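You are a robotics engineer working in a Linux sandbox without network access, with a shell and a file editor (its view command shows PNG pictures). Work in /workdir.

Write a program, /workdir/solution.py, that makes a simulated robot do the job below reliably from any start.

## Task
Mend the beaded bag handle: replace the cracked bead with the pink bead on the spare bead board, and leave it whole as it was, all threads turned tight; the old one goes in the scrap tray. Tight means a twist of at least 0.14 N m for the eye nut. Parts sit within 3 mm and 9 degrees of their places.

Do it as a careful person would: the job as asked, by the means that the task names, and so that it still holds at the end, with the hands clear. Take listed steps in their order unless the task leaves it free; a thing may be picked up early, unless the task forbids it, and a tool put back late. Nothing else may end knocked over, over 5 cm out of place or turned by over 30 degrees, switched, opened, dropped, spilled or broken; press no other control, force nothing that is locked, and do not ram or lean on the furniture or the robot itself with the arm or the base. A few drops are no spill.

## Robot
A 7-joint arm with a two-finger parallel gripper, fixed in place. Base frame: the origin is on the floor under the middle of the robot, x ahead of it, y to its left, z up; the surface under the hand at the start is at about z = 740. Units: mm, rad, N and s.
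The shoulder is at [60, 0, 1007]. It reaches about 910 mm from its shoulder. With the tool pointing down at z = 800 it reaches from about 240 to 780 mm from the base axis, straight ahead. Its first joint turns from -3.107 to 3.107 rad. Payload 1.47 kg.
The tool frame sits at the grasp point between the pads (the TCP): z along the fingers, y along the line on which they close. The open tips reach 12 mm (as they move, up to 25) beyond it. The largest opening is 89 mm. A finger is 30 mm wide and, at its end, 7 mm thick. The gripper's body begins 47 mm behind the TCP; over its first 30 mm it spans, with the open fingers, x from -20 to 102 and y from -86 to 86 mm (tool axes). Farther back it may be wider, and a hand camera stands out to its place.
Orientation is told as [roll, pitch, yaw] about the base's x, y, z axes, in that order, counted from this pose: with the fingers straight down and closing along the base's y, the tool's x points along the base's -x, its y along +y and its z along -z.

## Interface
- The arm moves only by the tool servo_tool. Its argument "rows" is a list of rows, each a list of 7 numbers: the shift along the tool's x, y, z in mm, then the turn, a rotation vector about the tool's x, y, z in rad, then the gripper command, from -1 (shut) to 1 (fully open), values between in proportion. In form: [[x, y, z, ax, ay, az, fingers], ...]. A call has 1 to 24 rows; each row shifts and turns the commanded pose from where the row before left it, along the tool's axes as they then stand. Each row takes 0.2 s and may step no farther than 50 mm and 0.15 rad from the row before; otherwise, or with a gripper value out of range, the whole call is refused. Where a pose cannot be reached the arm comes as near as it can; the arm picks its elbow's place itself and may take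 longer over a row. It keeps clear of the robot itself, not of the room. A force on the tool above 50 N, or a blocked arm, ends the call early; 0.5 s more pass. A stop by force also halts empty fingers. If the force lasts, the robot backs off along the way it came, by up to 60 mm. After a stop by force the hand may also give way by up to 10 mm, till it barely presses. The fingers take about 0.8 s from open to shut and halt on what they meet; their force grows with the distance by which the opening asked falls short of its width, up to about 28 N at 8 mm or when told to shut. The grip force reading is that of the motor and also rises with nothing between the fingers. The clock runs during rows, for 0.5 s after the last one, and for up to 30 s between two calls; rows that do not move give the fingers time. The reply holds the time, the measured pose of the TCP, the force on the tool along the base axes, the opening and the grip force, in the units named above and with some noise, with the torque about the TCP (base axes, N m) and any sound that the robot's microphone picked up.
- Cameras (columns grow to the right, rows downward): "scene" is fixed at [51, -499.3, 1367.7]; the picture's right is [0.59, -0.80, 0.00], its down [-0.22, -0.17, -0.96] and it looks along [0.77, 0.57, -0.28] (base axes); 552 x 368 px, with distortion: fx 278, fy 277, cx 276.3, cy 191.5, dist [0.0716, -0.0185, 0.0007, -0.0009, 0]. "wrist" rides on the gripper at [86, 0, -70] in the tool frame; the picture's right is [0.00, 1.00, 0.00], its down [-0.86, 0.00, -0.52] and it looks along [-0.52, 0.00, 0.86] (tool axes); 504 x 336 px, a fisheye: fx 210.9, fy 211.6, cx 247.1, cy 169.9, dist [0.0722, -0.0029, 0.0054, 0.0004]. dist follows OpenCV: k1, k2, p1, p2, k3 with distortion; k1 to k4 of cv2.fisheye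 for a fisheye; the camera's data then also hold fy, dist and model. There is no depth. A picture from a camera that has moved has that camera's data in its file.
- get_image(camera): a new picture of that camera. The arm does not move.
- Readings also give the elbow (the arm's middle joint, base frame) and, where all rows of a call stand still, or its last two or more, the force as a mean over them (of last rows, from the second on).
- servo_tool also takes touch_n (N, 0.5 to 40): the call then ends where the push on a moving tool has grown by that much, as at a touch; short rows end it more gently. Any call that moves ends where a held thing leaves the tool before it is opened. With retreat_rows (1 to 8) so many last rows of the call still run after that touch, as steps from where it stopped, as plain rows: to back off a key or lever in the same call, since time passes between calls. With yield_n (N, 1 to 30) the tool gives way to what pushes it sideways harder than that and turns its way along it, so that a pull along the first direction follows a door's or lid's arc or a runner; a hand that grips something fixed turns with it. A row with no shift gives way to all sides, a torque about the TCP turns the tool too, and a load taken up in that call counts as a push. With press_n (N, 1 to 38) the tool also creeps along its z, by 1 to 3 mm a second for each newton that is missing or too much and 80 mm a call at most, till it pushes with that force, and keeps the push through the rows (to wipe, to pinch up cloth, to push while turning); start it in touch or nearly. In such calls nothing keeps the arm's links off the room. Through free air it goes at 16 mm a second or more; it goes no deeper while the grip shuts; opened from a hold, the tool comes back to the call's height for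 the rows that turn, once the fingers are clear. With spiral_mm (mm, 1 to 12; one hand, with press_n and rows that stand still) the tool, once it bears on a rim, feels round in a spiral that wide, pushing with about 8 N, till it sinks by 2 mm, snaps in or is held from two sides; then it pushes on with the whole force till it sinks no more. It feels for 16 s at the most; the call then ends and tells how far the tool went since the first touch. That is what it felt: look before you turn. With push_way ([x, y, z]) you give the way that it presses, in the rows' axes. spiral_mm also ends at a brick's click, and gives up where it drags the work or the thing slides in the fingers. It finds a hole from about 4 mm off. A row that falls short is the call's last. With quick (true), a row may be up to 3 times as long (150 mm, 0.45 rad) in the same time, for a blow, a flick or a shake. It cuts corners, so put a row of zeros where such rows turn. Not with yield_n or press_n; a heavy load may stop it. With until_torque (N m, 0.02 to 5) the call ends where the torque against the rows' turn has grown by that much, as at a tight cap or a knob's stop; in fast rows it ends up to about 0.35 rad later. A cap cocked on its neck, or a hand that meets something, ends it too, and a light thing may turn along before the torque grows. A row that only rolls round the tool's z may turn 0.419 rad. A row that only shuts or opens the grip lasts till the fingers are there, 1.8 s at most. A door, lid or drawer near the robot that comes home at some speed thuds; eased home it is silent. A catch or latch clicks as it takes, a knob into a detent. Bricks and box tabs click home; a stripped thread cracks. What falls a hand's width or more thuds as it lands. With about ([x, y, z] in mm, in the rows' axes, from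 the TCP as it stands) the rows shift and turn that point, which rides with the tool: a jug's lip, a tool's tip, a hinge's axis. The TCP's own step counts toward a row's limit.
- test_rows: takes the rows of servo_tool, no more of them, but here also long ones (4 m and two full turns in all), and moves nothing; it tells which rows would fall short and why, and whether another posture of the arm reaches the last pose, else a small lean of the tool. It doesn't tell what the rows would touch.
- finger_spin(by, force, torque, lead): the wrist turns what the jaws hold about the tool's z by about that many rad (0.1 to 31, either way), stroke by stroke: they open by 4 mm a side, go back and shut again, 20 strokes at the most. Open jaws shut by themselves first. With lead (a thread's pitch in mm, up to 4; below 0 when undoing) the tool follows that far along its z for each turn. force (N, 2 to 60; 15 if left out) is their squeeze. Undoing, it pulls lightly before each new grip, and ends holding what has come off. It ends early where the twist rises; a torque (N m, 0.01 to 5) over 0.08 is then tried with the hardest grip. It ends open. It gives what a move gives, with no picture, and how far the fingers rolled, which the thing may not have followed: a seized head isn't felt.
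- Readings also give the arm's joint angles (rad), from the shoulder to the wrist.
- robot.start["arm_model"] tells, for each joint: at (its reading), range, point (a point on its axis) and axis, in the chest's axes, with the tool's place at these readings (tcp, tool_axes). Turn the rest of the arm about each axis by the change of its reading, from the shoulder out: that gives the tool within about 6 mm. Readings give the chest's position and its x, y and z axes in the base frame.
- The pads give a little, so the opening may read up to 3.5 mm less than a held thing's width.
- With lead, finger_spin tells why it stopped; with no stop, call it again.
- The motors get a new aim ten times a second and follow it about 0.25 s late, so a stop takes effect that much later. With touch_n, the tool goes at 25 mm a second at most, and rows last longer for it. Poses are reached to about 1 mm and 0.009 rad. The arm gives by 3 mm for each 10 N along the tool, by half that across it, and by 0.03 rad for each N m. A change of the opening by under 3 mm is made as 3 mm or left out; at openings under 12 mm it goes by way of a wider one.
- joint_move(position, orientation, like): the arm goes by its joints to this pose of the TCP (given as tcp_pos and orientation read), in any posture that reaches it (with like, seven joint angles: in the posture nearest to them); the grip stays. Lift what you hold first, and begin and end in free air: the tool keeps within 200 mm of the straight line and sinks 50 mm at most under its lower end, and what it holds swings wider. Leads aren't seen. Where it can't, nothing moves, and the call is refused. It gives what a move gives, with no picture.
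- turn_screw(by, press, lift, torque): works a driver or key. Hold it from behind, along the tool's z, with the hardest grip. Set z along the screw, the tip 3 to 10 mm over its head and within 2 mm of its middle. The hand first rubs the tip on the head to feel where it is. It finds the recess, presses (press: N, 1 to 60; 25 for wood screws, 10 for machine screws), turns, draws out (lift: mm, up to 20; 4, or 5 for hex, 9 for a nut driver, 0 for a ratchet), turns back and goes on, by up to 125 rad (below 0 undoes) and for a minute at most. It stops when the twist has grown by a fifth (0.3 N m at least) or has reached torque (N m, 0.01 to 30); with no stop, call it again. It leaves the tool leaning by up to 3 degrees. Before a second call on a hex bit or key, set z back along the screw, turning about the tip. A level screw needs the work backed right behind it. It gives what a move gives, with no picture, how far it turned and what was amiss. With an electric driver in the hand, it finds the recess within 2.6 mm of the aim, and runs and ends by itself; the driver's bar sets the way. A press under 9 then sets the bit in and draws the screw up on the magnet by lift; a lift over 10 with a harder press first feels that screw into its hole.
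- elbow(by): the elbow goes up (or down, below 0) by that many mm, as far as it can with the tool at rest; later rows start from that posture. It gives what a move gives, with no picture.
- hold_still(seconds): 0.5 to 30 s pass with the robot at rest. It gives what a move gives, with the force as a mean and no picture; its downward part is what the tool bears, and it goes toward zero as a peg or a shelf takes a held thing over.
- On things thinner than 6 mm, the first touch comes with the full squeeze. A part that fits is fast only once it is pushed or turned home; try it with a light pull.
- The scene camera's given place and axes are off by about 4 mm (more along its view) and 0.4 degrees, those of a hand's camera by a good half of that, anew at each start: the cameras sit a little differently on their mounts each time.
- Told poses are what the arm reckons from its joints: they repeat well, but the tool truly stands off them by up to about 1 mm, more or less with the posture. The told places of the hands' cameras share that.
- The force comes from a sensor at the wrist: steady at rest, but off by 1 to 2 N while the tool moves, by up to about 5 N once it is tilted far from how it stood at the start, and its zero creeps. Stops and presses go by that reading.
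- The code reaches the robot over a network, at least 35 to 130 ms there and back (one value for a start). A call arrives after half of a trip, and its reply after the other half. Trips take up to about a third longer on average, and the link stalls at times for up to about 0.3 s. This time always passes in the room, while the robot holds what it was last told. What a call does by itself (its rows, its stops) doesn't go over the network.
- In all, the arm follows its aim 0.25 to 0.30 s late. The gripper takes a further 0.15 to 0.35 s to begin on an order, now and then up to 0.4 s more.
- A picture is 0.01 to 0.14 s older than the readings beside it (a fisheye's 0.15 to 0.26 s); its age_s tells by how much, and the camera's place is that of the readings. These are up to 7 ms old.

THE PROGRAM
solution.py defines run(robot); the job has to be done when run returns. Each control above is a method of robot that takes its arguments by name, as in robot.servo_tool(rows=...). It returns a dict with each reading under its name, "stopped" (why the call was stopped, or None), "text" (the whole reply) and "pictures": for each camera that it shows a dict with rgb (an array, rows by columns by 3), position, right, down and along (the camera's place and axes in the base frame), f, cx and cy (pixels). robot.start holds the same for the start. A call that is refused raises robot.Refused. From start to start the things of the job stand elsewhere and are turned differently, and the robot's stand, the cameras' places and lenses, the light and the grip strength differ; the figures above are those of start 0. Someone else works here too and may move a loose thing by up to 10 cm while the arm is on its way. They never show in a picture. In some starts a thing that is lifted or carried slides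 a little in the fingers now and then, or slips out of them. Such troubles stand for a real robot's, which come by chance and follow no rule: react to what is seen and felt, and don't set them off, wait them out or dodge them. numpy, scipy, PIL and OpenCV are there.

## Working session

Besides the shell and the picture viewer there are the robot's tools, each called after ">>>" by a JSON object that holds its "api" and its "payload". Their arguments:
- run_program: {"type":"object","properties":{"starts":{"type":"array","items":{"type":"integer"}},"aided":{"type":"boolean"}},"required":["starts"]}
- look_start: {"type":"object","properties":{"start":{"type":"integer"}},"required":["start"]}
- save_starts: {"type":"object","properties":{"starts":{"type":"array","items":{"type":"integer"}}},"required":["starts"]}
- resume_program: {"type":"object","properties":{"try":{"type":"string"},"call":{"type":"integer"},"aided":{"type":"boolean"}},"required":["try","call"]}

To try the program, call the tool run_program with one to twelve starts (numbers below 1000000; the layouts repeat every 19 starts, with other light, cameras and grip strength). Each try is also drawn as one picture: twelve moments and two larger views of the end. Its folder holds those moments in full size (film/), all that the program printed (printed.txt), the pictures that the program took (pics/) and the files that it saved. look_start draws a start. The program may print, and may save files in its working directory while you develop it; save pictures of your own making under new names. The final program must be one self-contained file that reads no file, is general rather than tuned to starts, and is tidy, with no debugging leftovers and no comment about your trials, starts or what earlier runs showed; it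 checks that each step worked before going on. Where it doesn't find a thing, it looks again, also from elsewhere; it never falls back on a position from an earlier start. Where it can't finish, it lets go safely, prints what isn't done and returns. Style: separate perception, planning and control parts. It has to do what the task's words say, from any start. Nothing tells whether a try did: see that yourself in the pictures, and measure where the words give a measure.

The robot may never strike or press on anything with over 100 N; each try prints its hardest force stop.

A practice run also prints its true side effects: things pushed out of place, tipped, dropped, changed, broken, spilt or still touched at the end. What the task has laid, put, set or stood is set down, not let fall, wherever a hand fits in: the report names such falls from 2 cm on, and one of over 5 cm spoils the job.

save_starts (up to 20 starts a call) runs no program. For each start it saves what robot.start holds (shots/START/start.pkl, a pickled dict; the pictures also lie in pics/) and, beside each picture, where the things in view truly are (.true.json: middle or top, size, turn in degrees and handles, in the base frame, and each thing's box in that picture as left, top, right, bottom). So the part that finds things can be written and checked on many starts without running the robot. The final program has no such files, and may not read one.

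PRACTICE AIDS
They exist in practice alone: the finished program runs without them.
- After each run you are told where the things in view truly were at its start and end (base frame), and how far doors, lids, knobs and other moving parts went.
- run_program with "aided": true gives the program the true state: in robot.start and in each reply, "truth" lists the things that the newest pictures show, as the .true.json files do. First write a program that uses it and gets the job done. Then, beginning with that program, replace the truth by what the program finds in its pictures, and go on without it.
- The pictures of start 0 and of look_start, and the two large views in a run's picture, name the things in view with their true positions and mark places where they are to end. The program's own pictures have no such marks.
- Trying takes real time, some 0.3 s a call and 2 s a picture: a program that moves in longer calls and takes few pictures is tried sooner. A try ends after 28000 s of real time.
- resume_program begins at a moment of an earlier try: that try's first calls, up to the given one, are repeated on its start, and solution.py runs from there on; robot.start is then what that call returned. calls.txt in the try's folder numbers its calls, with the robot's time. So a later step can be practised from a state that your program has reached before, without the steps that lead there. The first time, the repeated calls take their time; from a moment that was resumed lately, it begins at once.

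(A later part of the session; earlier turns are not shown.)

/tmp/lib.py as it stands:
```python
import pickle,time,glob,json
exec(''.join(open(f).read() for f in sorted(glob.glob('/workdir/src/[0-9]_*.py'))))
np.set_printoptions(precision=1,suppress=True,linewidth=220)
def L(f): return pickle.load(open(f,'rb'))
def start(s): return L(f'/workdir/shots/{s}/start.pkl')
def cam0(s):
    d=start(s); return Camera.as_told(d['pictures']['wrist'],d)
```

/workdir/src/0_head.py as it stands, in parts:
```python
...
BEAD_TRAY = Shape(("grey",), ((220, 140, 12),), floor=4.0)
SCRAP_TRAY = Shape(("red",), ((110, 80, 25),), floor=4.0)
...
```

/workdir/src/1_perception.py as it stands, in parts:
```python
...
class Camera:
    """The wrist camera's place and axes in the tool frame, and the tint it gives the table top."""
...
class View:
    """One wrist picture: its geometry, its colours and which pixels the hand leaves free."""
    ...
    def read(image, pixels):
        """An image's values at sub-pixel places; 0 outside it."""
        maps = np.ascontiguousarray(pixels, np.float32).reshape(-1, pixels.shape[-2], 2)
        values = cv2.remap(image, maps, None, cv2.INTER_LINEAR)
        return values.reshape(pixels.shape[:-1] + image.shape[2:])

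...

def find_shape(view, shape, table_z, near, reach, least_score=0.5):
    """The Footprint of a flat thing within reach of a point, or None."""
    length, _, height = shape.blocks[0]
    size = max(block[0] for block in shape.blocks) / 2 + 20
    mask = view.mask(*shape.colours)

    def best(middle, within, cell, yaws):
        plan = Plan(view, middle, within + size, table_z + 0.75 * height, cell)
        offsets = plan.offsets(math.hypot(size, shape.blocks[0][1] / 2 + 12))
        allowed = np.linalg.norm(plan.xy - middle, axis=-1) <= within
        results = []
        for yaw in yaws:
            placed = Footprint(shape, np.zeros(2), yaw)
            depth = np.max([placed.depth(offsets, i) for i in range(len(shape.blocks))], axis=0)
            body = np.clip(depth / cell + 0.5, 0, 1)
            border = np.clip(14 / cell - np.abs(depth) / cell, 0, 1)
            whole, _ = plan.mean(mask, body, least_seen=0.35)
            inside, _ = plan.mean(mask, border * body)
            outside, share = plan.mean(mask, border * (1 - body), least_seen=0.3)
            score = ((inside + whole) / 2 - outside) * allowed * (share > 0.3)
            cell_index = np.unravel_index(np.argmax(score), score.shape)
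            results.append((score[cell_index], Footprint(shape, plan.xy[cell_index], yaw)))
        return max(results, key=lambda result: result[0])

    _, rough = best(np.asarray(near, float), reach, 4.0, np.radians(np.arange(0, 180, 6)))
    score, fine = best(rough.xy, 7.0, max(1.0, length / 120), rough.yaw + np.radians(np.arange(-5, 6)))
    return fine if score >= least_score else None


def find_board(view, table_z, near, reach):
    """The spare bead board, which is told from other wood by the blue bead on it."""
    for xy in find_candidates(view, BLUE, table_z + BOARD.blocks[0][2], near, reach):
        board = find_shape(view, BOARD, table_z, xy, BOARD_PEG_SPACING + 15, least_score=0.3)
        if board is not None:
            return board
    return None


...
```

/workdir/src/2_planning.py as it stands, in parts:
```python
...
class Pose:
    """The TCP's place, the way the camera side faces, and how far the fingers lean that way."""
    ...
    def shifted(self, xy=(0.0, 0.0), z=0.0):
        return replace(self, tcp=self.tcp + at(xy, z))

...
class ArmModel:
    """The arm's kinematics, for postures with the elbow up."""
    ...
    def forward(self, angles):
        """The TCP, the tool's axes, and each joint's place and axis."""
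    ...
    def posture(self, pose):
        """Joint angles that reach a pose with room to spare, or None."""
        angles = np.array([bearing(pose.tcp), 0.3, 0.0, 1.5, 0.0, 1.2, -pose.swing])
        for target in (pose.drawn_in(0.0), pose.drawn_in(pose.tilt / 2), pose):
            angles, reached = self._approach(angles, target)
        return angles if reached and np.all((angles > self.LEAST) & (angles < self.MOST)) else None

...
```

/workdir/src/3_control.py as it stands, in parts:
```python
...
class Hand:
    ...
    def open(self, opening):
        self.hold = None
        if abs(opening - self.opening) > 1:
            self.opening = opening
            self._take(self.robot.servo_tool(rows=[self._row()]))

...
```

>>> {"api": "run_program", "payload": {"starts": [228,229,231,233,237,238,240,242], "aided": true}}

```text
start 228: the program ran to its end; ended at 573 s after 306 calls; force stops 0; side effects: none; picture: runs/020_start228/film.png
truly, at the start (base frame, mm): teal bead middle [650.0, 250.0, 789.0], turned -90.0 degrees; pink bead middle [742.0, 227.0, 752.0], turned 34.0 degrees; cream bead middle [650.0, 250.0, 848.0], turned -90.0 degrees; pink bead middle [650.0, 250.0, 885.0], turned -90.0 degrees; teal bead middle [650.0, 250.0, 907.0], turned -90.0 degrees; eye nut middle [650.0, 250.0, 935.0], turned -90.0 degrees; cracked bead middle [650.0, 250.0, 811.0], turned -90.0 degrees; scrap tray top [758.0, 93.0, 744.0], turned -176.0 degrees; red bead middle [660.0, 80.0, 764.0], turned -90.0 degrees; blue bead middle [660.0, -40.0, 762.0], turned -90.0 degrees; spare bead board middle [660.0, 20.0, 751.0], turned -90.0 degrees
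truly, at the end (base frame, mm): teal bead middle [650.0, 250.0, 789.0], turned -90.0 degrees; pink bead middle [650.0, 251.0, 811.0], turned -62.0 degrees; spacer bead middle [650.0, 250.0, 827.0], turned -97.0 degrees; cream bead middle [704.0, 476.0, 760.0], turned -78.0 degrees; spacer bead middle [648.0, 476.0, 748.0], turned -75.0 degrees; pink bead middle [704.0, 421.0, 756.0], turned -80.0 degrees; teal bead middle [648.0, 421.0, 754.0], turned -78.0 degrees; eye nut middle [552.0, 211.0, 758.0], turned 155.0 degrees; cracked bead middle [759.0, 93.0, 756.0], turned 129.0 degrees; scrap tray top [758.0, 93.0, 744.0], turned -176.0 degrees; handle rod middle [650.0, 250.0, 839.0], turned -90.0 degrees; red bead middle [660.0, 80.0, 764.0], turned -90.0 degrees; spare bead board middle [660.0, 20.0, 751.0], turned -90.0 degrees
setback: the cracked bead slipped out of the fingers
setback: the spacer bead did not come to rest on its seat
setback: the spacer bead slipped out of the fingers
giving up: the hand cannot get at the cream bead
not done: thread on the cream bead; thread on the spacer bead; thread on the pink bead; thread on the teal bead; screw on and tighten the eye nut

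start 229: the program ran to its end; ended at 809 s after 455 calls; force stops 0; side effects: none; picture: runs/020_start229/film.png
truly, at the start (base frame, mm): teal bead middle [600.0, 200.0, 789.0], turned -90.0 degrees; pink bead middle [559.0, 129.0, 752.0], turned -136.0 degrees; cream bead middle [600.0, 200.0, 848.0], turned -90.0 degrees; pink bead middle [600.0, 200.0, 885.0], turned -90.0 degrees; teal bead middle [600.0, 200.0, 907.0], turned -90.0 degrees; eye nut middle [600.0, 200.0, 935.0], turned -90.0 degrees; cracked bead middle [600.0, 200.0, 811.0], turned -90.0 degrees; scrap tray top [708.0, 59.0, 744.0], turned 98.0 degrees; red bead middle [610.0, 30.0, 764.0], turned -90.0 degrees
truly, at the end (base frame, mm): teal bead middle [600.0, 200.0, 789.0], turned -91.0 degrees; pink bead middle [600.0, 201.0, 811.0], turned 137.0 degrees; cream bead middle [600.0, 201.0, 848.0], turned -90.0 degrees; pink bead middle [600.0, 201.0, 885.0], turned -82.0 degrees; teal bead middle [600.0, 201.0, 907.0], turned -100.0 degrees; eye nut middle [600.0, 200.0, 935.0], turned -89.0 degrees; cracked bead middle [709.0, 60.0, 756.0], turned -91.0 degrees; scrap tray top [708.0, 59.0, 744.0], turned 98.0 degrees; red bead middle [610.0, 30.0, 764.0], turned -90.0 degrees; spare bead board middle [610.0, -30.0, 751.0], turned -90.0 degrees; blue bead middle [610.0, -90.0, 762.0], turned -90.0 degrees
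the eye nut is tight at 0.21 N m
the handle is mended

start 231: the program ran to its end; ended at 761 s after 417 calls; force stops 0; side effects: none; picture: runs/020_start231/film.png
truly, at the start (base frame, mm): teal bead middle [600.0, 250.0, 789.0], turned -90.0 degrees; pink bead middle [676.0, 36.0, 752.0], turned 110.0 degrees; cream bead middle [600.0, 250.0, 848.0], turned -90.0 degrees; pink bead middle [600.0, 250.0, 885.0], turned -90.0 degrees; teal bead middle [600.0, 250.0, 907.0], turned -90.0 degrees; eye nut middle [600.0, 250.0, 935.0], turned -90.0 degrees; cracked bead middle [600.0, 250.0, 811.0], turned -90.0 degrees; scrap tray top [705.0, 142.0, 744.0], turned 104.0 degrees; blue bead middle [610.0, -40.0, 762.0], turned -90.0 degrees
truly, at the end (base frame, mm): teal bead middle [600.0, 250.0, 789.0], turned -91.0 degrees; pink bead middle [600.0, 250.0, 811.0], turned 11.0 degrees; cream bead middle [600.0, 250.0, 848.0], turned -93.0 degrees; pink bead middle [600.0, 250.0, 885.0], turned -94.0 degrees; teal bead middle [600.0, 250.0, 907.0], turned -95.0 degrees; eye nut middle [600.0, 250.0, 935.0], turned -90.0 degrees; cracked bead middle [707.0, 142.0, 756.0], turned -10.0 degrees; scrap tray top [705.0, 142.0, 744.0], turned 104.0 degrees; red bead middle [610.0, 80.0, 764.0], turned -90.0 degrees; spare bead board middle [610.0, 20.0, 751.0], turned -90.0 degrees; blue bead middle [610.0, -40.0, 762.0], turned -90.0 degrees; scrap tray middle [705.0, 142.0, 752.0], turned 104.0 degrees
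the eye nut is tight at 0.21 N m
the handle is mended

start 233: the program ran to its end; ended at 744 s after 402 calls; force stops 0; side effects: none; picture: runs/020_start233/film.png
truly, at the start (base frame, mm): teal bead middle [550.0, 150.0, 789.0], turned -90.0 degrees; pink bead middle [516.0, 204.0, 752.0], turned 27.0 degrees; cream bead middle [550.0, 150.0, 848.0], turned -90.0 degrees; pink bead middle [550.0, 150.0, 885.0], turned -90.0 degrees; teal bead middle [550.0, 150.0, 907.0], turned -90.0 degrees; eye nut middle [550.0, 150.0, 935.0], turned -90.0 degrees; cracked bead middle [550.0, 150.0, 811.0], turned -90.0 degrees; scrap tray top [659.0, 35.0, 744.0], turned -106.0 degrees
truly, at the end (base frame, mm): teal bead middle [550.0, 150.0, 789.0], turned -91.0 degrees; pink bead middle [550.0, 150.0, 811.0], turned 31.0 degrees; cream bead middle [550.0, 150.0, 848.0], turned -91.0 degrees; pink bead middle [550.0, 150.0, 885.0], turned -104.0 degrees; teal bead middle [550.0, 150.0, 907.0], turned -104.0 degrees; eye nut middle [550.0, 150.0, 935.0], turned -98.0 degrees; cracked bead middle [660.0, 36.0, 756.0], turned -142.0 degrees; scrap tray top [659.0, 35.0, 744.0], turned -106.0 degrees; red bead middle [560.0, -20.0, 764.0], turned -90.0 degrees; spare bead board middle [560.0, -80.0, 751.0], turned -90.0 degrees; scrap tray middle [659.0, 35.0, 752.0], turned -106.0 degrees; blue bead middle [560.0, -140.0, 762.0], turned -90.0 degrees; bead tray middle [590.0, 390.0, 746.0], turned -90.0 degrees
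the eye nut is tight at 0.23 N m
the handle is mended

start 237: the program ran to its end; ended at 857 s after 478 calls; force stops 0; side effects: none; picture: runs/020_start237/film.png
truly, at the start (base frame, mm): teal bead middle [550.0, 300.0, 789.0], turned -90.0 degrees; pink bead middle [485.0, 344.0, 752.0], turned 8.0 degrees; cream bead middle [550.0, 300.0, 848.0], turned -90.0 degrees; pink bead middle [550.0, 300.0, 885.0], turned -90.0 degrees; teal bead middle [550.0, 300.0, 907.0], turned -90.0 degrees; eye nut middle [550.0, 300.0, 935.0], turned -90.0 degrees; cracked bead middle [550.0, 300.0, 811.0], turned -90.0 degrees; scrap tray top [670.0, 70.0, 744.0], turned -90.0 degrees; red bead middle [560.0, 130.0, 764.0], turned -90.0 degrees; blue bead middle [560.0, 10.0, 762.0], turned -90.0 degrees; spare bead board middle [560.0, 70.0, 751.0], turned -90.0 degrees; scrap tray middle [670.0, 70.0, 752.0], turned -90.0 degrees
truly, at the end (base frame, mm): teal bead middle [550.0, 301.0, 789.0], turned -90.0 degrees; pink bead middle [550.0, 300.0, 811.0], turned 2.0 degrees; cream bead middle [550.0, 301.0, 848.0], turned -89.0 degrees; pink bead middle [550.0, 301.0, 885.0], turned -89.0 degrees; teal bead middle [550.0, 301.0, 907.0], turned -89.0 degrees; eye nut middle [470.0, 260.0, 758.0], turned 79.0 degrees; cracked bead middle [670.0, 71.0, 756.0], turned -113.0 degrees; scrap tray top [670.0, 70.0, 744.0], turned -90.0 degrees; handle rod middle [550.0, 300.0, 839.0], turned -90.0 degrees; red bead middle [560.0, 130.0, 764.0], turned -90.0 degrees; spare bead board middle [560.0, 70.0, 751.0], turned -90.0 degrees; blue bead middle [560.0, 10.0, 762.0], turned -90.0 degrees
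setback: the eye nut slipped out of the fingers
setback: the spacer bead slipped out of the fingers
setback: the eye nut slipped out of the fingers
setback: the eye nut slipped out of the fingers
setback: the eye nut is not between the fingers
setback: the fingers missed the eye nut
setback: the eye nut is not between the fingers
setback: the eye nut is not between the fingers
setback: the fingers missed the eye nut
giving up: too many setbacks in one step
not done: screw on and tighten the eye nut

start 238: the program ran to its end; ended at 736 s after 410 calls; force stops 0; side effects: none; picture: runs/020_start238/film.png
truly, at the start (base frame, mm): teal bead middle [700.0, 150.0, 789.0], turned -90.0 degrees; pink bead middle [774.0, 99.0, 752.0], turned 29.0 degrees; cream bead middle [700.0, 150.0, 848.0], turned -90.0 degrees; pink bead middle [700.0, 150.0, 885.0], turned -90.0 degrees; teal bead middle [700.0, 150.0, 907.0], turned -90.0 degrees; eye nut middle [700.0, 150.0, 935.0], turned -90.0 degrees; cracked bead middle [700.0, 150.0, 811.0], turned -90.0 degrees; scrap tray top [820.0, -80.0, 744.0], turned -90.0 degrees
truly, at the end (base frame, mm): teal bead middle [700.0, 150.0, 789.0], turned -91.0 degrees; pink bead middle [700.0, 150.0, 811.0], turned -58.0 degrees; cream bead middle [700.0, 150.0, 848.0], turned -91.0 degrees; spacer bead middle [700.0, 150.0, 868.0], turned -104.0 degrees; pink bead middle [700.0, 150.0, 885.0], turned -91.0 degrees; teal bead middle [700.0, 150.0, 907.0], turned -103.0 degrees; eye nut middle [700.0, 150.0, 935.0], turned -89.0 degrees; cracked bead middle [821.0, -83.0, 756.0], turned -108.0 degrees; scrap tray top [820.0, -80.0, 744.0], turned -90.0 degrees; red bead middle [710.0,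 -20.0, 764.0], turned -90.0 degrees
the eye nut is tight at 0.21 N m
the handle is mended

start 240: the program ran to its end; ended at 543 s after 284 calls; force stops 0; side effects: none; picture: runs/020_start240/film.png
truly, at the start (base frame, mm): pink bead middle [491.0, -10.0, 752.0], turned -42.0 degrees; cream bead middle [550.0, 100.0, 848.0], turned -90.0 degrees; pink bead middle [550.0, 100.0, 885.0], turned -90.0 degrees; teal bead middle [550.0, 100.0, 907.0], turned -90.0 degrees; eye nut middle [550.0, 100.0, 935.0], turned -90.0 degrees; cracked bead middle [550.0, 100.0, 811.0], turned -90.0 degrees; scrap tray top [670.0, -130.0, 744.0], turned -90.0 degrees; red bead middle [560.0, -70.0, 764.0], turned -90.0 degrees; spare bead board middle [560.0, -130.0, 751.0], turned -90.0 degrees; blue bead middle [560.0, -190.0, 762.0], turned -90.0 degrees; scrap tray middle [670.0, -130.0, 752.0], turned -90.0 degrees
truly, at the end (base frame, mm): pink bead middle [551.0, 100.0, 811.0], turned -32.0 degrees; cream bead middle [550.0, 100.0, 848.0], turned -90.0 degrees; spacer bead middle [625.0, 419.0, 748.0], turned -58.0 degrees; pink bead middle [620.0, 287.0, 756.0], turned -86.0 degrees; teal bead middle [549.0, 313.0, 754.0], turned -70.0 degrees; eye nut middle [551.0, 259.0, 762.0], turned 159.0 degrees; cracked bead middle [672.0, -130.0, 756.0], turned -30.0 degrees; scrap tray top [670.0, -130.0, 744.0], turned -90.0 degrees; handle rod middle [550.0, 100.0, 839.0], turned -90.0 degrees; red bead middle [560.0, -70.0, 764.0], turned -90.0 degrees; spare bead board middle [560.0, -130.0, 751.0], turned -90.0 degrees; bead tray middle [590.0, 340.0, 746.0], turned -90.0 degrees; blue bead middle [560.0, -190.0, 762.0], turned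 -90.0 degrees
setback: the hand was stopped: stopped in row 11: the arm was blocked (forearm on something outside); the commanded pose is now the measured one
setback: the hand was stopped: stopped in row 7: the arm was blocked (forearm on something outside); the commanded pose is now the measured one
setback: the hand was stopped: stopped in row 7: the arm was blocked (forearm on something outside); the commanded pose is now the measured one
setback: the hand was stopped: stopped in row 7: the arm was blocked (forearm on something outside); the commanded pose is now the measured one
setback: the hand was stopped: stopped in row 7: the arm was blocked (forearm on something outside); the commanded pose is now the measured one
setback: the hand was stopped: stopped in row 7: the arm was blocked (forearm on something outside); the commanded pose is now the measured one
setback: the arm fell short of a pose
setback: the arm fell short of a pose
giving up: too many setbacks in one step
not done: thread on the spacer bead; thread on the pink bead; thread on the teal bead; screw on and tighten the eye nut

start 242: the program ran to its end; ended at 742 s after 411 calls; force stops 0; side effects: none; picture: runs/020_start242/film.png
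truly, at the start (base frame, mm): teal bead middle [566.0, -424.0, 789.0], turned -135.0 degrees; pink bead middle [403.0, -503.0, 752.0], turned 151.0 degrees; cream bead middle [566.0, -424.0, 848.0], turned -135.0 degrees; pink bead middle [566.0, -424.0, 885.0], turned -135.0 degrees; teal bead middle [566.0, -424.0, 907.0], turned -135.0 degrees; eye nut middle [566.0, -424.0, 935.0], turned -135.0 degrees; cracked bead middle [566.0, -424.0, 811.0], turned -135.0 degrees; scrap tray top [508.0, -636.0, 744.0], turned 62.0 degrees
truly, at the end (base frame, mm): teal bead middle [566.0, -424.0, 789.0], turned -135.0 degrees; pink bead middle [566.0, -424.0, 811.0], turned 165.0 degrees; cream bead middle [566.0, -424.0, 848.0], turned -135.0 degrees; spacer bead middle [566.0, -424.0, 868.0], turned -135.0 degrees; pink bead middle [566.0, -424.0, 885.0], turned -135.0 degrees; teal bead middle [566.0, -424.0, 907.0], turned -147.0 degrees; eye nut middle [566.0, -424.0, 935.0], turned -138.0 degrees; cracked bead middle [510.0, -639.0, 756.0], turned -68.0 degrees; scrap tray top [508.0, -636.0, 744.0], turned 62.0 degrees; red bead middle [453.0, -552.0, 764.0], turned -135.0 degrees
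the eye nut is tight at 0.22 N m
the handle is mended
```

```bash
cd /workdir; grep -c DROP runs/020_*/log.txt | tr '\n' ' '; echo; grep -h DROP runs/020_start2{29,31,33}/log.txt | head -8; echo == 240; grep -n "_set_down \[" runs/020_start240/log.txt | cut -c1-120; tail -n 32 runs/020_start240/log.txt | cut -c1-200 | head -22
```

```text
runs/020_start228/log.txt:0 runs/020_start229/log.txt:0 runs/020_start231/log.txt:0 runs/020_start233/log.txt:0 runs/020_start237/log.txt:0 runs/020_start238/log.txt:0 runs/020_start240/log.txt:0 runs/020_start242/log.txt:0 
== 240
21:  _set_down [550.8 258.9] floor 744 swing -0.80 tilt 0.00 lying False
27:  _set_down [550.8 313.5] floor 744 swing -0.81 tilt 0.82 lying False
33:  _set_down [620.8 286.2] floor 744 swing -1.01 tilt 0.82 lying False
39:  _set_down [592.8 340.9] floor 744 swing -0.61 tilt 0.82 lying False
45:  _set_down [550.8 368.2] floor 744 swing -0.81 tilt 0.82 lying False
51:  _set_down [634.8 368.2] floor 744 swing -0.81 tilt 0.81 lying False
59:  _set_down [ 672.1 -129.8] floor 744 swing 0.61 tilt 0.82 lying False
  fit_body cream bead [0.2 0.2] 1.29
  _slip_over_tip in at 914.9
  feel True off [0.4 0.2 3.8] F [-0.2, 0.6, 1.4]
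  _carry === cream bead _thread t=474.1
LOOK 25 _inspect/look_from/_look2 t=481.1 tcp=[587.7, 347.2, 818.7] q=[ 0.5  1.   0.6  1.3 -1.2  1.6  2.3]
  recognise None
LOOK 26 overview/look_from/_look2 t=489.1 tcp=[528.0, 336.0, 1049.7] q=[-0.3  0.4  1.2  1.7 -0.5  1.2  0.9]
LOOK 27 _inspect/look_from/_look2 t=497.9 tcp=[618.6, 422.7, 819.3] q=[ 0.4  0.9  0.6  1.5 -1.6  1.   2. ]
  recognise spacer bead [625.2 419.2] floor 744 lying False -4 | truth spacer bead err [0.2 0.2] z 748.0 yaw -58.0 tilt 0
  pick swing 1.01 tilt 0.82 ready True
  _take STOP stopped in row 11: the arm was blocked (forearm on something outside); the commanded pose is now the measured one 
  move raised Setback('the hand was stopped: stopped in row 11: the arm was blocked (forearm on something outside); the commanded pose is now the measured one')
  _carry raised Setback('the hand was stopped: stopped in row 11: the arm was blocked (forearm on something outside); the commanded pose is now the measured one')
  _take STOP stopped in row 7: the arm was blocked (forearm on something outside); the commanded pose is now the measured one 
  move raised Setback('the hand was stopped: stopped in row 7: the arm was blocked (forearm on something outside); the commanded pose is now the measured one')
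  _carry raised Setback('the hand was stopped: stopped in row 7: the arm was blocked (forearm on something outside); the commanded pose is now the measured one')
  _take STOP stopped in row 7: the arm was blocked (forearm on something outside); the commanded pose is now the measured one 
  move raised Setback('the hand was stopped: stopped in row 7: the arm was blocked (forearm on something outside); the commanded pose is now the measured one')
  _carry raised Setback('the hand was stopped: stopped in row 7: the arm was blocked (forearm on something outside); the commanded pose is now the measured one')
  _take STOP stopped in row 7: the arm was blocked (forearm on something outside); the commanded pose is now the measured one 
  move raised Setback('the hand was stopped: stopped in row 7: the arm was blocked (forearm on something outside); the commanded pose is now the measured one')
  _carry raised Setback('the hand was stopped: stopped in row 7: the arm was blocked (forearm on something outside); the commanded pose is now the measured one')
```

```bash
cd /workdir; echo == 228; awk '/=== spare bead _thread/{f=1} f' runs/020_start228/log.txt | cut -c1-190 | head -50; echo == 237;  awk '/=== teal bead _thread/{f=1} f' runs/020_start237/log.txt | grep -v "raised" | cut -c1-170 | head -44
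```

```text
== 228
  _carry === spare bead _thread t=458.7
LOOK 24 _inspect/look_from/_look2 t=466.3 tcp=[642.8, 530.0, 814.4] q=[ 0.8  1.1  0.2  1.  -1.2  0.9  1.7]
  recognise spacer bead [648.1 530.3] floor 739 lying False -7 | truth spacer bead err [ 0.1 -0.7] z 748.0 yaw -73.0 tilt 0
  pick swing -0.76 tilt 0.82 ready True
LOOK 25 _take_from_table/_pick/_look2 t=473.6 tcp=[641.0, 530.4, 771.3] q=[ 0.8  1.2  0.2  1.  -1.2  0.8  1.7]
  fit_body spacer bead [-0.3 -0.8] 2.69
  shut_on True 17.2 of 18.0
LOOK 26 _thread/_check_hold/_look2 t=481.2 tcp=[644.3, 251.6, 974.3] q=[ 0.4  0.3  0.2  1.8 -1.1  0.8  1.7]
   held truth spacer bead [0.6 1.2 4.1] {'tilt': 0, 'yaw': -95.0}
  fit_body spacer bead [ 1.3 -0.5] 3.35
  _slip_over_tip in at 914.2
  _carry raised Setback('the spacer bead did not come to rest on its seat')
  _set_down None
  _set_down [552.1 109.8] floor 739 swing -0.81 tilt 0.82 lying False
  _take raised Setback('the spacer bead slipped out of the fingers')
  feel raised Setback('the spacer bead slipped out of the fingers')
LOOK 27 overview/look_from/_look2 t=510.9 tcp=[482.3, 130.4, 1049.8] q=[ 0.5 -0.3 -0.1  2.2 -0.2  1.1  0.7]
LOOK 28 _inspect/look_from/_look2 t=519.7 tcp=[547.1, 115.0, 813.7] q=[ 0.3  0.3  0.2  2.3 -1.5  0.7  2.4]
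  recognise spacer bead [550.8 110.3] floor 739 lying False -7 | truth spacer bead err [-0.2 -1.7] z 744.0 yaw -106.0 tilt 0
  pick swing -0.81 tilt 0.82 ready True
LOOK 29 _take_from_table/_pick/_look2 t=525.9 tcp=[544.5, 114.9, 769.4] q=[ 0.3  0.4  0.2  2.3 -1.7  0.7  2.5]
  fit_body spacer bead [-0.3 -0.2] 2.35
  shut_on True 17.2 of 18.0
LOOK 30 _thread/_check_hold/_look2 t=533.1 tcp=[643.7, 252.9, 971.8] q=[ 0.4  0.3  0.3  1.8 -1.1  0.9  1.7]
   held truth spacer bead [-0.7  1.4 -1.3] {'tilt': 1, 'yaw': -97.0}
  fit_body spacer bead [0.2 0.3] 3.19
  _slip_over_tip in at 914.0
  feel True off [-0.2  0.2  6.3] F [0.6, 0.1, 0.6]
  feel True off [ 0.3 -0.   6.4] F [0.9, 0.1, 0.7]
  feel True off [0.2 0.5 6.2] F [0.7, -0.2, 0.4]
  _carry === spacer bead _thread t=550.8
LOOK 31 _inspect/look_from/_look2 t=562.4 tcp=[703.8, 466.5, 862.6] q=[ 0.2  1.1  0.6  1.1  0.3  0.6 -1.2]
  recognise cream bead [703.7 475.3] floor 739 lying False -12 | truth cream bead err [-0.3 -0.7] z 760.0 yaw -78.0 tilt 0
  pick None
  _carry raised GiveUp('the hand cannot get at the cream bead')
LOOK 32 stand_clear/look_from/_look2 t=572.6 tcp=[390.7, 179.7, 1048.9] q=[-0.1 -0.6  0.5  2.4  0.2  1.1  0.4]
== 237
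  _carry === teal bead _thread t=602.9
LOOK 38 _inspect/look_from/_look2 t=608.7 tcp=[501.8, 203.4, 817.1] q=[ 0.8  0.2 -0.2  2.4 -1.5  0.7  2.4]
  find_eye_angle 109
  recognise eye nut [509.6 201. ] floor 740 lying True 114 | truth eye nut err [  5.6 -10. ] z 751.0 yaw 21.0 tilt 90
  pick swing 1.74 tilt -0.44 ready False
LOOK 39 _take_from_table/_pick/_look2 t=623.4 tcp=[502.3, 212.9, 772.4] q=[ 1.1  0.5 -0.5  2.2 -0.3  0.6 -1.2]
  fit_body eye nut [-0.7  0.3] 1.28
  shut_on True 21.2 of 22.0
  _set_down None
  _set_down [469.1 260.7] floor 740 swing -0.82 tilt 0.92 lying False
LOOK 40 overview/look_from/_look2 t=644.2 tcp=[388.8, 260.0, 1050.4] q=[ 1.  -0.4 -0.2  2.2 -0.3  1.1  0.8]
LOOK 41 _inspect/look_from/_look2 t=656.8 tcp=[535.2, 205.2, 816.3] q=[ 0.8  0.5 -0.7  2.1  1.3  1.2 -2.4]
  find_eye_angle 93
  recognise eye nut [535.5 217.8] floor 740 lying True 270 | truth eye nut err [ 0.5 10.8] z 751.0 yaw -180.0 tilt 90
  pick swing -1.94 tilt -0.44 ready False
LOOK 42 _take_from_table/_pick/_look2 t=672.5 tcp=[535.5, 204.3, 771.7] q=[ 0.8  0.5 -0.5  2.1  1.   0.8  1.1]
  fit_body eye nut [0.3 0.7] 1.41
  shut_on True 21.2 of 22.0
  _set_down None
  _set_down [469.1 260.7] floor 740 swing -0.82 tilt 0.92 lying False
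LOOK 43 overview/look_from/_look2 t=689.5 tcp=[470.5, 210.2, 1050.9] q=[ 1.1 -0.3 -0.5  2.1 -0.3  1.1  0.8]
LOOK 44 _inspect/look_from/_look2 t=702.6 tcp=[545.7, 213.4, 816.9] q=[ 0.9  0.5 -0.8  2.2  1.5  1.  -2.3]
  find_eye_angle 71
  recognise eye nut [545.5 216.8] floor 740 lying False 71 | truth eye nut err [ 0.5 -1.2] z 758.0 yaw 167.0 tilt 180
  pick swing -2.28 tilt 0.00 ready True
LOOK 45 _take_from_table/_pick/_look2 t=718.9 tcp=[545.3, 216.4, 784.3] q=[ 1.1  0.6 -0.8  2.   0.6  0.8  1.9]
  fit_body eye nut [1.5 5.8] 0.99
LOOK 46 _inspect/look_from/_look2 t=732.8 tcp=[544.1, 208.4, 816.3] q=[ 0.9  0.5 -0.8  2.2  1.5  1.  -2.3]
  find_eye_angle 142
  recognise eye nut [545.7 217.7] floor 740 lying False 142 | truth eye nut err [ 0.7 -0.3] z 758.0 yaw 167.0 tilt 180
  pick swing 0.91 tilt 0.82 ready False
LOOK 47 _take_from_table/_pick/_look2 t=740.8 tcp=[543.0, 210.2, 771.7] q=[ 0.9  0.6 -0.7  2.2  1.7  1.  -2.4]
  fit_body eye nut [-3.3 -1.3] 1.05
  shut_on True 21.6 of 22.0
  _set_down None
  _set_down [469.1 260.7] floor 740 swing -0.81 tilt 0.82 lying False
  feel True off [0.  0.  4.6] F [-0.5, -0.2, 0.1]
LOOK 48 _inspect/look_from/_look2 t=766.5 tcp=[461.5, 262.5, 816.5] q=[ 1.1  0.2 -0.3  2.4 -1.4  0.6  2.4]
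  find_eye_angle 130
  recognise eye nut [471.1 260.6] floor 740 lying False 130 | truth eye nut err [1.1 0.6] z 758.0 yaw 79.0 tilt 180
  pick swing -1.38 tilt 0.00 ready True
LOOK 49 _take_from_table/_pick/_look2 t=777.6 tcp=[471.0, 260.4, 785.0] q=[ 1.   0.4 -0.4  2.2  0.3  0.6  1.3]
  fit_body eye nut [2.  0.3] 1.02
  shut_on False 21.6 of 6.0
```

View /workdir/runs/020_start240/film.png

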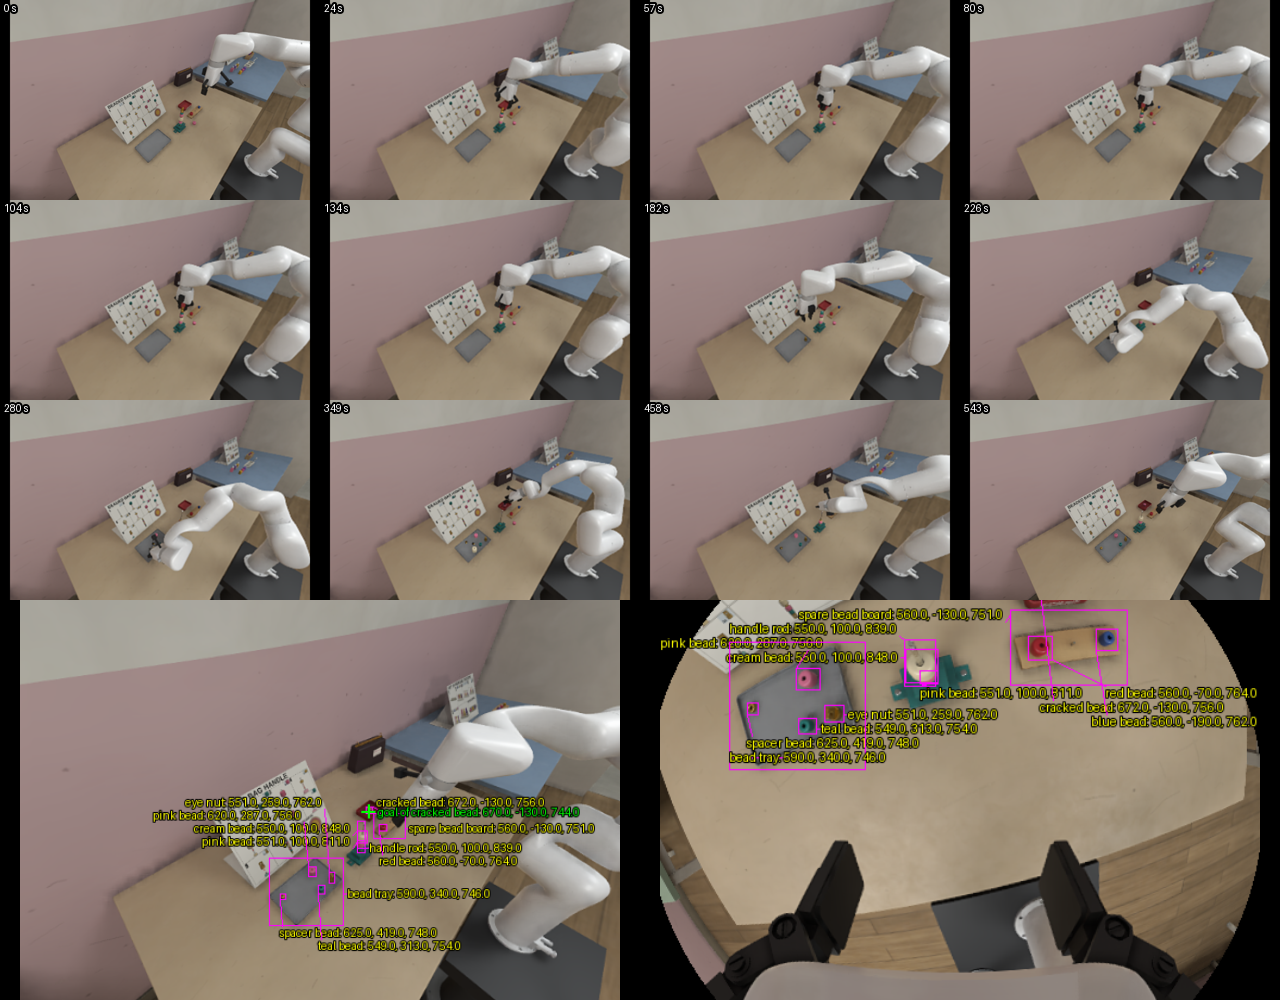

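```bash
cd /workdir; grep "^LOOK" runs/020_start240/log.txt | sed -n '20,31p' | cut -c1-130; grep "^LOOK.*overview" runs/020_start228/log.txt | cut -c1-100; ls runs/020_start240/film
```

```text
LOOK 19 _inspect/look_from/_look2 t=408.0 tcp=[627.7, 369.8, 818.6] q=[ 0.3  0.8  0.6  1.6 -1.6  1.   2. ]
LOOK 20 _take_from_table/_pick/_look2 t=414.5 tcp=[628.0, 369.7, 773.9] q=[ 0.3  0.9  0.5  1.6 -1.6  1.   2.1]
LOOK 21 _thread/_check_hold/_look2 t=422.6 tcp=[546.0, 103.2, 972.1] q=[-0.1 -0.1  0.6  2.4 -1.   0.7  1.8]
LOOK 22 _inspect/look_from/_look2 t=444.8 tcp=[543.1, 369.6, 822.0] q=[ 0.2  0.6  0.7  1.9 -1.6  1.   2.1]
LOOK 23 _take_from_table/_pick/_look2 t=451.3 tcp=[543.5, 370.1, 778.1] q=[ 0.3  0.7  0.6  1.9 -1.7  1.   2.2]
LOOK 24 _thread/_check_hold/_look2 t=459.3 tcp=[544.0, 104.1, 976.3] q=[-0.2 -0.2  0.6  2.4 -1.   0.7  1.8]
LOOK 25 _inspect/look_from/_look2 t=481.1 tcp=[587.7, 347.2, 818.7] q=[ 0.5  1.   0.6  1.3 -1.2  1.6  2.3]
LOOK 26 overview/look_from/_look2 t=489.1 tcp=[528.0, 336.0, 1049.7] q=[-0.3  0.4  1.2  1.7 -0.5  1.2  0.9]
LOOK 27 _inspect/look_from/_look2 t=497.9 tcp=[618.6, 422.7, 819.3] q=[ 0.4  0.9  0.6  1.5 -1.6  1.   2. ]
LOOK 28 stand_clear/look_from/_look2 t=542.5 tcp=[410.5, 102.4, 1048.5] q=[-2.   0.7  2.5  2.4 -0.6  1.3  1.1]
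LOOK 1 overview/look_from/_look2 t=9.3 tcp=[586.8, 255.5, 1050.0] q=[ 0.5  0.2 -0.   1.6 -0.2  1.1  
LOOK 12 overview/look_from/_look2 t=344.1 tcp=[533.4, 95.5, 1049.5] q=[ 0.3 -0.2 -0.1  2.  -0.2  1. 
LOOK 13 overview/look_from/_look2 t=349.9 tcp=[414.1, 80.7, 1049.7] q=[ 0.3 -0.6 -0.   2.4 -0.2  1.1
LOOK 14 overview/look_from/_look2 t=356.0 tcp=[532.2, -101.9, 1049.2] q=[ 0.1 -0.2 -0.2  2.1 -0.2  1
LOOK 27 overview/look_from/_look2 t=510.9 tcp=[482.3, 130.4, 1049.8] q=[ 0.5 -0.3 -0.1  2.2 -0.2  1.
00_0s.png
01_24s.png
02_57s.png
03_80s.png
04_104s.png
05_134s.png
06_182s.png
07_226s.png
08_280s.png
09_349s.png
10_458s.png
11_543s.png
```

```bash
cd /workdir; awk '$2>496 && $2<512' runs/020_start240/calls.txt; cat > solution.py <<'E'
import numpy as np, pickle
def run(robot):
    s=robot.start
    print({k:s[k] for k in ("time","tcp_pos","orientation","contact_force","joint angles","elbow","stopped")})
    robot.get_image(camera="scene")
    r=robot.elbow(by=150)
    print({k:r[k] for k in ("time","tcp_pos","orientation","contact_force","joint angles","elbow","stopped")}, r["text"][-200:])
E
```

```text
261 496.8 s servo_tool
262 497.9 s hold_still
263 498.1 s get_image
264 503.8 s servo_tool
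265 506.8 s servo_tool
266 508.5 s servo_tool
267 510.7 s servo_tool
```

>>> {"api": "resume_program", "payload": {"try": "020_start240", "call": 264}}

```text
start 240: the program ran to its end; ended at 506 s after 2 calls; force stops 0; side effects: none; picture: runs/021_start240/film.png
truly, at the start (base frame, mm): pink bead middle [491.0, -10.0, 752.0], turned -42.0 degrees; cream bead middle [550.0, 100.0, 848.0], turned -90.0 degrees; pink bead middle [550.0, 100.0, 885.0], turned -90.0 degrees; teal bead middle [550.0, 100.0, 907.0], turned -90.0 degrees; eye nut middle [550.0, 100.0, 935.0], turned -90.0 degrees; cracked bead middle [550.0, 100.0, 811.0], turned -90.0 degrees; scrap tray top [670.0, -130.0, 744.0], turned -90.0 degrees; red bead middle [560.0, -70.0, 764.0], turned -90.0 degrees; spare bead board middle [560.0, -130.0, 751.0], turned -90.0 degrees; blue bead middle [560.0, -190.0, 762.0], turned -90.0 degrees; scrap tray middle [670.0, -130.0, 752.0], turned -90.0 degrees
truly, at the end (base frame, mm): teal bead middle [550.0, 100.0, 789.0], turned -90.0 degrees; pink bead middle [551.0, 100.0, 811.0], turned -32.0 degrees; cream bead middle [550.0, 100.0, 848.0], turned -90.0 degrees; spacer bead middle [625.0, 419.0, 748.0], turned -58.0 degrees; pink bead middle [620.0, 287.0, 756.0], turned -86.0 degrees; teal bead middle [549.0, 313.0, 754.0], turned -70.0 degrees; eye nut middle [551.0, 259.0, 762.0], turned 159.0 degrees; cracked bead middle [672.0, -130.0, 756.0], turned -30.0 degrees; scrap tray top [670.0, -130.0, 744.0], turned -90.0 degrees; bead tray middle [590.0, 340.0, 746.0], turned -90.0 degrees; handle rod middle [550.0, 100.0, 839.0], turned -90.0 degrees; leaflet middle [825.0, 262.0, 873.0], turned -87.0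 degrees
{'time': 503.8, 'tcp_pos': [500.5, 330.6, 989.3], 'orientation': [0.005, 0.262, -1.668], 'contact_force': [-0.3, -0.3, 0.1], 'joint angles': [-0.656, 0.663, 1.518, 1.847, -0.571, 1.084, -0.468], 'elbow': [237.0, -70.1, 1236.0], 'stopped': None}
{'time': 505.8, 'tcp_pos': [501.5, 330.7, 989.1], 'orientation': [0.002, 0.26, -1.668], 'contact_force': [-0.5, 0.2, 0.7], 'joint angles': [0.065, 0.157, 0.539, 1.868, 0.141, 0.976, -0.951], 'elbow': [149.1, 33.1, 1288.9], 'stopped': None} 41, 0.976, -0.951]
elbow: [149.1, 33.1, 1288.9]
out of reach, approached as far as the arm can: row 1
chest position: [0.1, 0.0, 1007.0]
chest axes: [[1.0, 0.0, 0.0], [0.0, 1.0, 0.0], [0.0, 0.0, 1.0]]
```

```bash
cd /workdir; cat > solution.py <<'E'
import numpy as np, pickle
def run(robot):
    s=robot.start
    def show(r): print({k:r[k] for k in ("time","tcp_pos","orientation","joint angles","elbow","stopped")})
    show(s)
    robot.get_image(camera="scene")
    for i in range(3): show(robot.elbow(by=150))
    robot.get_image(camera="scene")
E
```

```text
(no output)
```

>>> {"api": "resume_program", "payload": {"try": "020_start240", "call": 265}}

```text
start 240: the program ran to its end; ended at 511 s after 5 calls; force stops 0; side effects: none; picture: runs/022_start240/film.png
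truly, at the start (base frame, mm): pink bead middle [491.0, -10.0, 752.0], turned -42.0 degrees; cream bead middle [550.0, 100.0, 848.0], turned -90.0 degrees; pink bead middle [550.0, 100.0, 885.0], turned -90.0 degrees; teal bead middle [550.0, 100.0, 907.0], turned -90.0 degrees; eye nut middle [550.0, 100.0, 935.0], turned -90.0 degrees; cracked bead middle [550.0, 100.0, 811.0], turned -90.0 degrees; scrap tray top [670.0, -130.0, 744.0], turned -90.0 degrees; red bead middle [560.0, -70.0, 764.0], turned -90.0 degrees; spare bead board middle [560.0, -130.0, 751.0], turned -90.0 degrees; blue bead middle [560.0, -190.0, 762.0], turned -90.0 degrees; scrap tray middle [670.0, -130.0, 752.0], turned -90.0 degrees
truly, at the end (base frame, mm): pink bead middle [551.0, 100.0, 811.0], turned -32.0 degrees; cream bead middle [550.0, 100.0, 848.0], turned -90.0 degrees; spacer bead middle [625.0, 419.0, 748.0], turned -58.0 degrees; pink bead middle [620.0, 287.0, 756.0], turned -86.0 degrees; teal bead middle [549.0, 313.0, 754.0], turned -70.0 degrees; eye nut middle [551.0, 259.0, 762.0], turned 159.0 degrees; bead tray middle [590.0, 340.0, 746.0], turned -90.0 degrees; leaflet middle [825.0, 262.0, 873.0], turned -87.0 degrees
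{'time': 506.8, 'tcp_pos': [624.8, 412.4, 833.9], 'orientation': [0.002, 0.815, -1.546], 'joint angles': [-0.372, 1.346, 1.243, 1.534, -0.667, 0.618, -0.925], 'elbow': [348.0, -59.1, 1056.0], 'stopped': 'stopped in row 11: the arm was blocked (forearm on something outside); the commanded pose is now the measured one'}
{'time': 509.0, 'tcp_pos': [625.5, 411.8, 833.4], 'orientation': [0.002, 0.815, -1.548], 'joint angles': [0.119, 0.826, 0.476, 1.529, 0.719, 0.635, -1.742], 'elbow': [303.1, 53.1, 1170.9], 'stopped': None}
{'time': 510.1, 'tcp_pos': [625.5, 412.1, 833.7], 'orientation': [0.002, 0.815, -1.548], 'joint angles': [0.234, 0.794, 0.318, 1.513, 0.867, 0.696, -1.81], 'elbow': [293.9, 72.9, 1176.9], 'stopped': None}
{'time': 511.1, 'tcp_pos': [625.3, 412.0, 833.5], 'orientation': [0.0, 0.815, -1.548], 'joint angles': [0.234, 0.794, 0.318, 1.513, 0.866, 0.696, -1.81], 'elbow': [294.1, 71.8, 1177.0], 'stopped': None}
```

```bash
cd /workdir; cat > /tmp/fa.py <<'E'
exec(open('/tmp/lib.py').read())
a=ArmModel(start(12))
rod=np.array([[550,100,z] for z in np.arange(780,928,3.)])
for q in ([-0.372, 1.346, 1.243, 1.534, -0.667, 0.618, -0.925],[0.119, 0.826, 0.476, 1.529, 0.719, 0.635, -1.742],[0.234, 0.794, 0.318, 1.513, 0.867, 0.696, -1.81]):
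    tcp,tool,P,A=a.forward(np.array(q))
    print('tcp',tcp,'elbow',P[3],'p4',P[4],'p5',P[5],'p6',P[6],'ax4',np.round(A[4],2))
    for name,seg in (('line',np.linspace(P[3],P[5],40)),('axis',P[5]-np.linspace(0,342,40)[:,None]*A[4]*np.sign(A[4]@(P[5]-P[3])))):
        d=np.linalg.norm(rod[:,None]-seg,axis=-1); i=np.unravel_index(d.argmin(),d.shape); print(name,d.min().round(),i[1])
p=Pose(np.array([624.8,412.4,833.9]),-1.546+math.pi,0.815)
for dz in (0,-15,-60):
    q=a.posture(p.shifted(z=dz)); tcp,tool,P,A=a.forward(q); print(dz,q,P[3],P[5])
    for name,seg in (('line',np.linspace(P[3],P[5],40)),('axis',P[5]-np.linspace(0,342,40)[:,None]*A[4]*np.sign(A[4]@(P[5]-P[3])))):
        d=np.linalg.norm(rod[:,None]-seg,axis=-1); print(name,d.min().round())
E
python3 /tmp/fa.py; ls runs/022_start240/pics
```

```text
tcp [625.  412.3 833.5] elbow [ 347.7  -58.6 1056. ] p4 [568.9 200.  969.5] p5 [568.9 200.  969.5] p6 [627.3 303.4 936.2] ax4 [ 0.4  0.8 -0.3]
line 81.0 31
axis 76.0 9
tcp [625.  412.5 833.5] elbow [ 302.4   53.5 1171.4] p4 [ 553.7  240.  1012.1] p5 [ 553.7  240.  1012.1] p6 [627.3 303.4 936.2] ax4 [ 0.6  0.5 -0.6]
line 159.0 35
axis 162.0 3
tcp [625.5 412.5 834.2] elbow [ 293.4   72.8 1176.9] p4 [ 554.9  243.6 1016.5] p5 [ 554.9  243.6 1016.5] p6 [627.6 303.5 936.9] ax4 [ 0.6  0.5 -0.6]
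line 166.0 35
axis 169.0 2
0 [ 0.5  0.8  0.   1.5  1.1  0.8 -1.9] [ 276.6  108.3 1180.2] [ 556.8  248.  1021.2]
line 174.0
axis 176.0
-15 [ 0.5  0.8  0.   1.5  1.1  0.8 -1.9] [ 280.7  110.7 1173.4] [ 557.5  249.3 1007.6]
line 168.0
axis 170.0
-60 [ 0.5  0.9  0.   1.5  1.2  0.8 -2. ] [ 292.7  117.9 1150.4] [559.6 252.9 966.4]
line 152.0
axis 156.0
312_scene.json
312_scene.png
316_scene.json
316_scene.png
```

```bash
cd /workdir; cat > /tmp/bt.py <<'E'
exec(open('/tmp/lib.py').read())
import inspect
src=open('/workdir/src/1_perception.py').read()
i=src.index('def find_shape'); j=src.index('def find_board')
exec(src[i:j].replace('def find_shape','def fs').replace('return fine if score >= least_score else None','return fine,score'))
run='/workdir/runs/020_start228'
for i in (1,12,13,14,27):
    d=L(f'{run}/snap_{i:03d}.pkl'); v=View(Camera(*d['camera']),d['pic'],d)
    near=v.eye[:2]
    for sh,r in ((BEAD_TRAY,330.),(SCRAP_TRAY,400.)):
        f,s=fs(v,sh,740,near,r); print(i,sh.colours,f.xy,round(math.degrees(f.yaw)),round(float(s),2),end=' | ')
    print()
E
python3 /tmp/bt.py; python3 dev/show.py /tmp/a.png 2 1 - 020_start228:1,12,13,14; awk '/=== spacer bead _park/{n++} n==2' runs/020_start228/log.txt | grep -v raised | head -24 | cut -c1-170
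```

```text
1 ('grey',) [691.6 487.7] 90 0.92 | 1 ('red',) [759.9  92.2] 4 0.89 | 
12 ('grey',) [689.1 394.4] 89 0.29 | 12 ('red',) [756.6  92.4] 3 0.9 | 
13 ('grey',) [138.4  98. ] 94 0.47 | 13 ('red',) [713.2  85.5] 39 0.35 | 
14 ('grey',) [810.5 101.4] 50 0.04 | 14 ('red',) [759.5  90.1] 3 0.82 | 
27 ('grey',) [689.5 414.4] 90 0.35 | 27 ('red',) [752.9  93.4] 5 0.8 | 
  _carry === spacer bead _park t=308.5
LOOK 10 _pinch_on_rod/look_from/_look2 t=315.4 tcp=[642.7, 252.6, 976.4] q=[ 0.9  0.3 -0.4  1.8 -0.9  0.7  1.6]
  fit_rod_tip [650.7 249. ] 1.37 | truth teal bead err [ 0.7 -1. ] z 789.0 yaw -90.0 tilt 0
  shut_on True 26.4 of 27.0
LOOK 11 _scrap/find_scrap_tray/_look2 t=331.1 tcp=[693.3, 113.6, 989.6] q=[ 0.4  0.4 -0.2  1.5 -0.   1.   0.6]
   held truth cracked bead [-0.   0.9  1.3] {'tilt': 32, 'yaw': -88.0}
  _set_down [759.1  92.8] floor 743 swing 1.26 tilt 0.81 lying False
LOOK 12 overview/look_from/_look2 t=344.1 tcp=[533.4, 95.5, 1049.5] q=[ 0.3 -0.2 -0.1  2.  -0.2  1.   0.7]
LOOK 13 overview/look_from/_look2 t=349.9 tcp=[414.1, 80.7, 1049.7] q=[ 0.3 -0.6 -0.   2.4 -0.2  1.1  0.7]
LOOK 14 overview/look_from/_look2 t=356.0 tcp=[532.2, -101.9, 1049.2] q=[ 0.1 -0.2 -0.2  2.1 -0.2  1.   0.6]
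LOOK 15 _inspect/look_from/_look2 t=365.2 tcp=[357.4, -253.0, 818.6] q=[-0.4 -0.  -0.   2.7 -1.7  0.6  2.5]
  recognise cracked bead [ 359.2 -261.4] floor 739 lying False 0 | truth cracked bead err [-0.8 -0.4] z 752.0 yaw -32.0 tilt 0
  pick swing -0.81 tilt 0.82 ready True
LOOK 16 _take_from_table/_pick/_look2 t=371.6 tcp=[358.0, -253.7, 773.7] q=[-0.4  0.1 -0.   2.7 -1.8  0.7  2.7]
  fit_body pink bead [-0.   0.2] 2.44
  shut_on True 26.8 of 27.0
LOOK 17 _scrap/find_scrap_tray/_look2 t=381.2 tcp=[692.8, 111.1, 990.1] q=[ 0.1  0.4  0.1  1.5 -0.2  1.   0.6]
   held truth cracked bead [0.4 1.2 0.8] {'tilt': 32, 'yaw': 36.0}
  _set_down [758.9  92.8] floor 743 swing 1.26 tilt 0.82 lying False
  feel True off [ 0.  -0.2  4.7] F [0.2, 0.2, 0.2]
LOOK 18 _inspect/look_from/_look2 t=407.9 tcp=[752.8, 95.7, 821.8] q=[ 0.4  0.7 -0.2  1.7 -1.3  0.4  1.9]
  recognise cracked bead [759.1  92. ] floor 743 lying False 79 | truth cracked bead err [ 0.1 -1. ] z 756.0 yaw 129.0 tilt 0
LOOK 19 _in_scrap_tray/find_scrap_tray/_look2 t=412.2 tcp=[692.5, 113.3, 990.3] q=[ 0.1  0.4  0.2  1.5 -0.3  1.   0.7]
  _carry === cracked bead _scrap t=412.2
```

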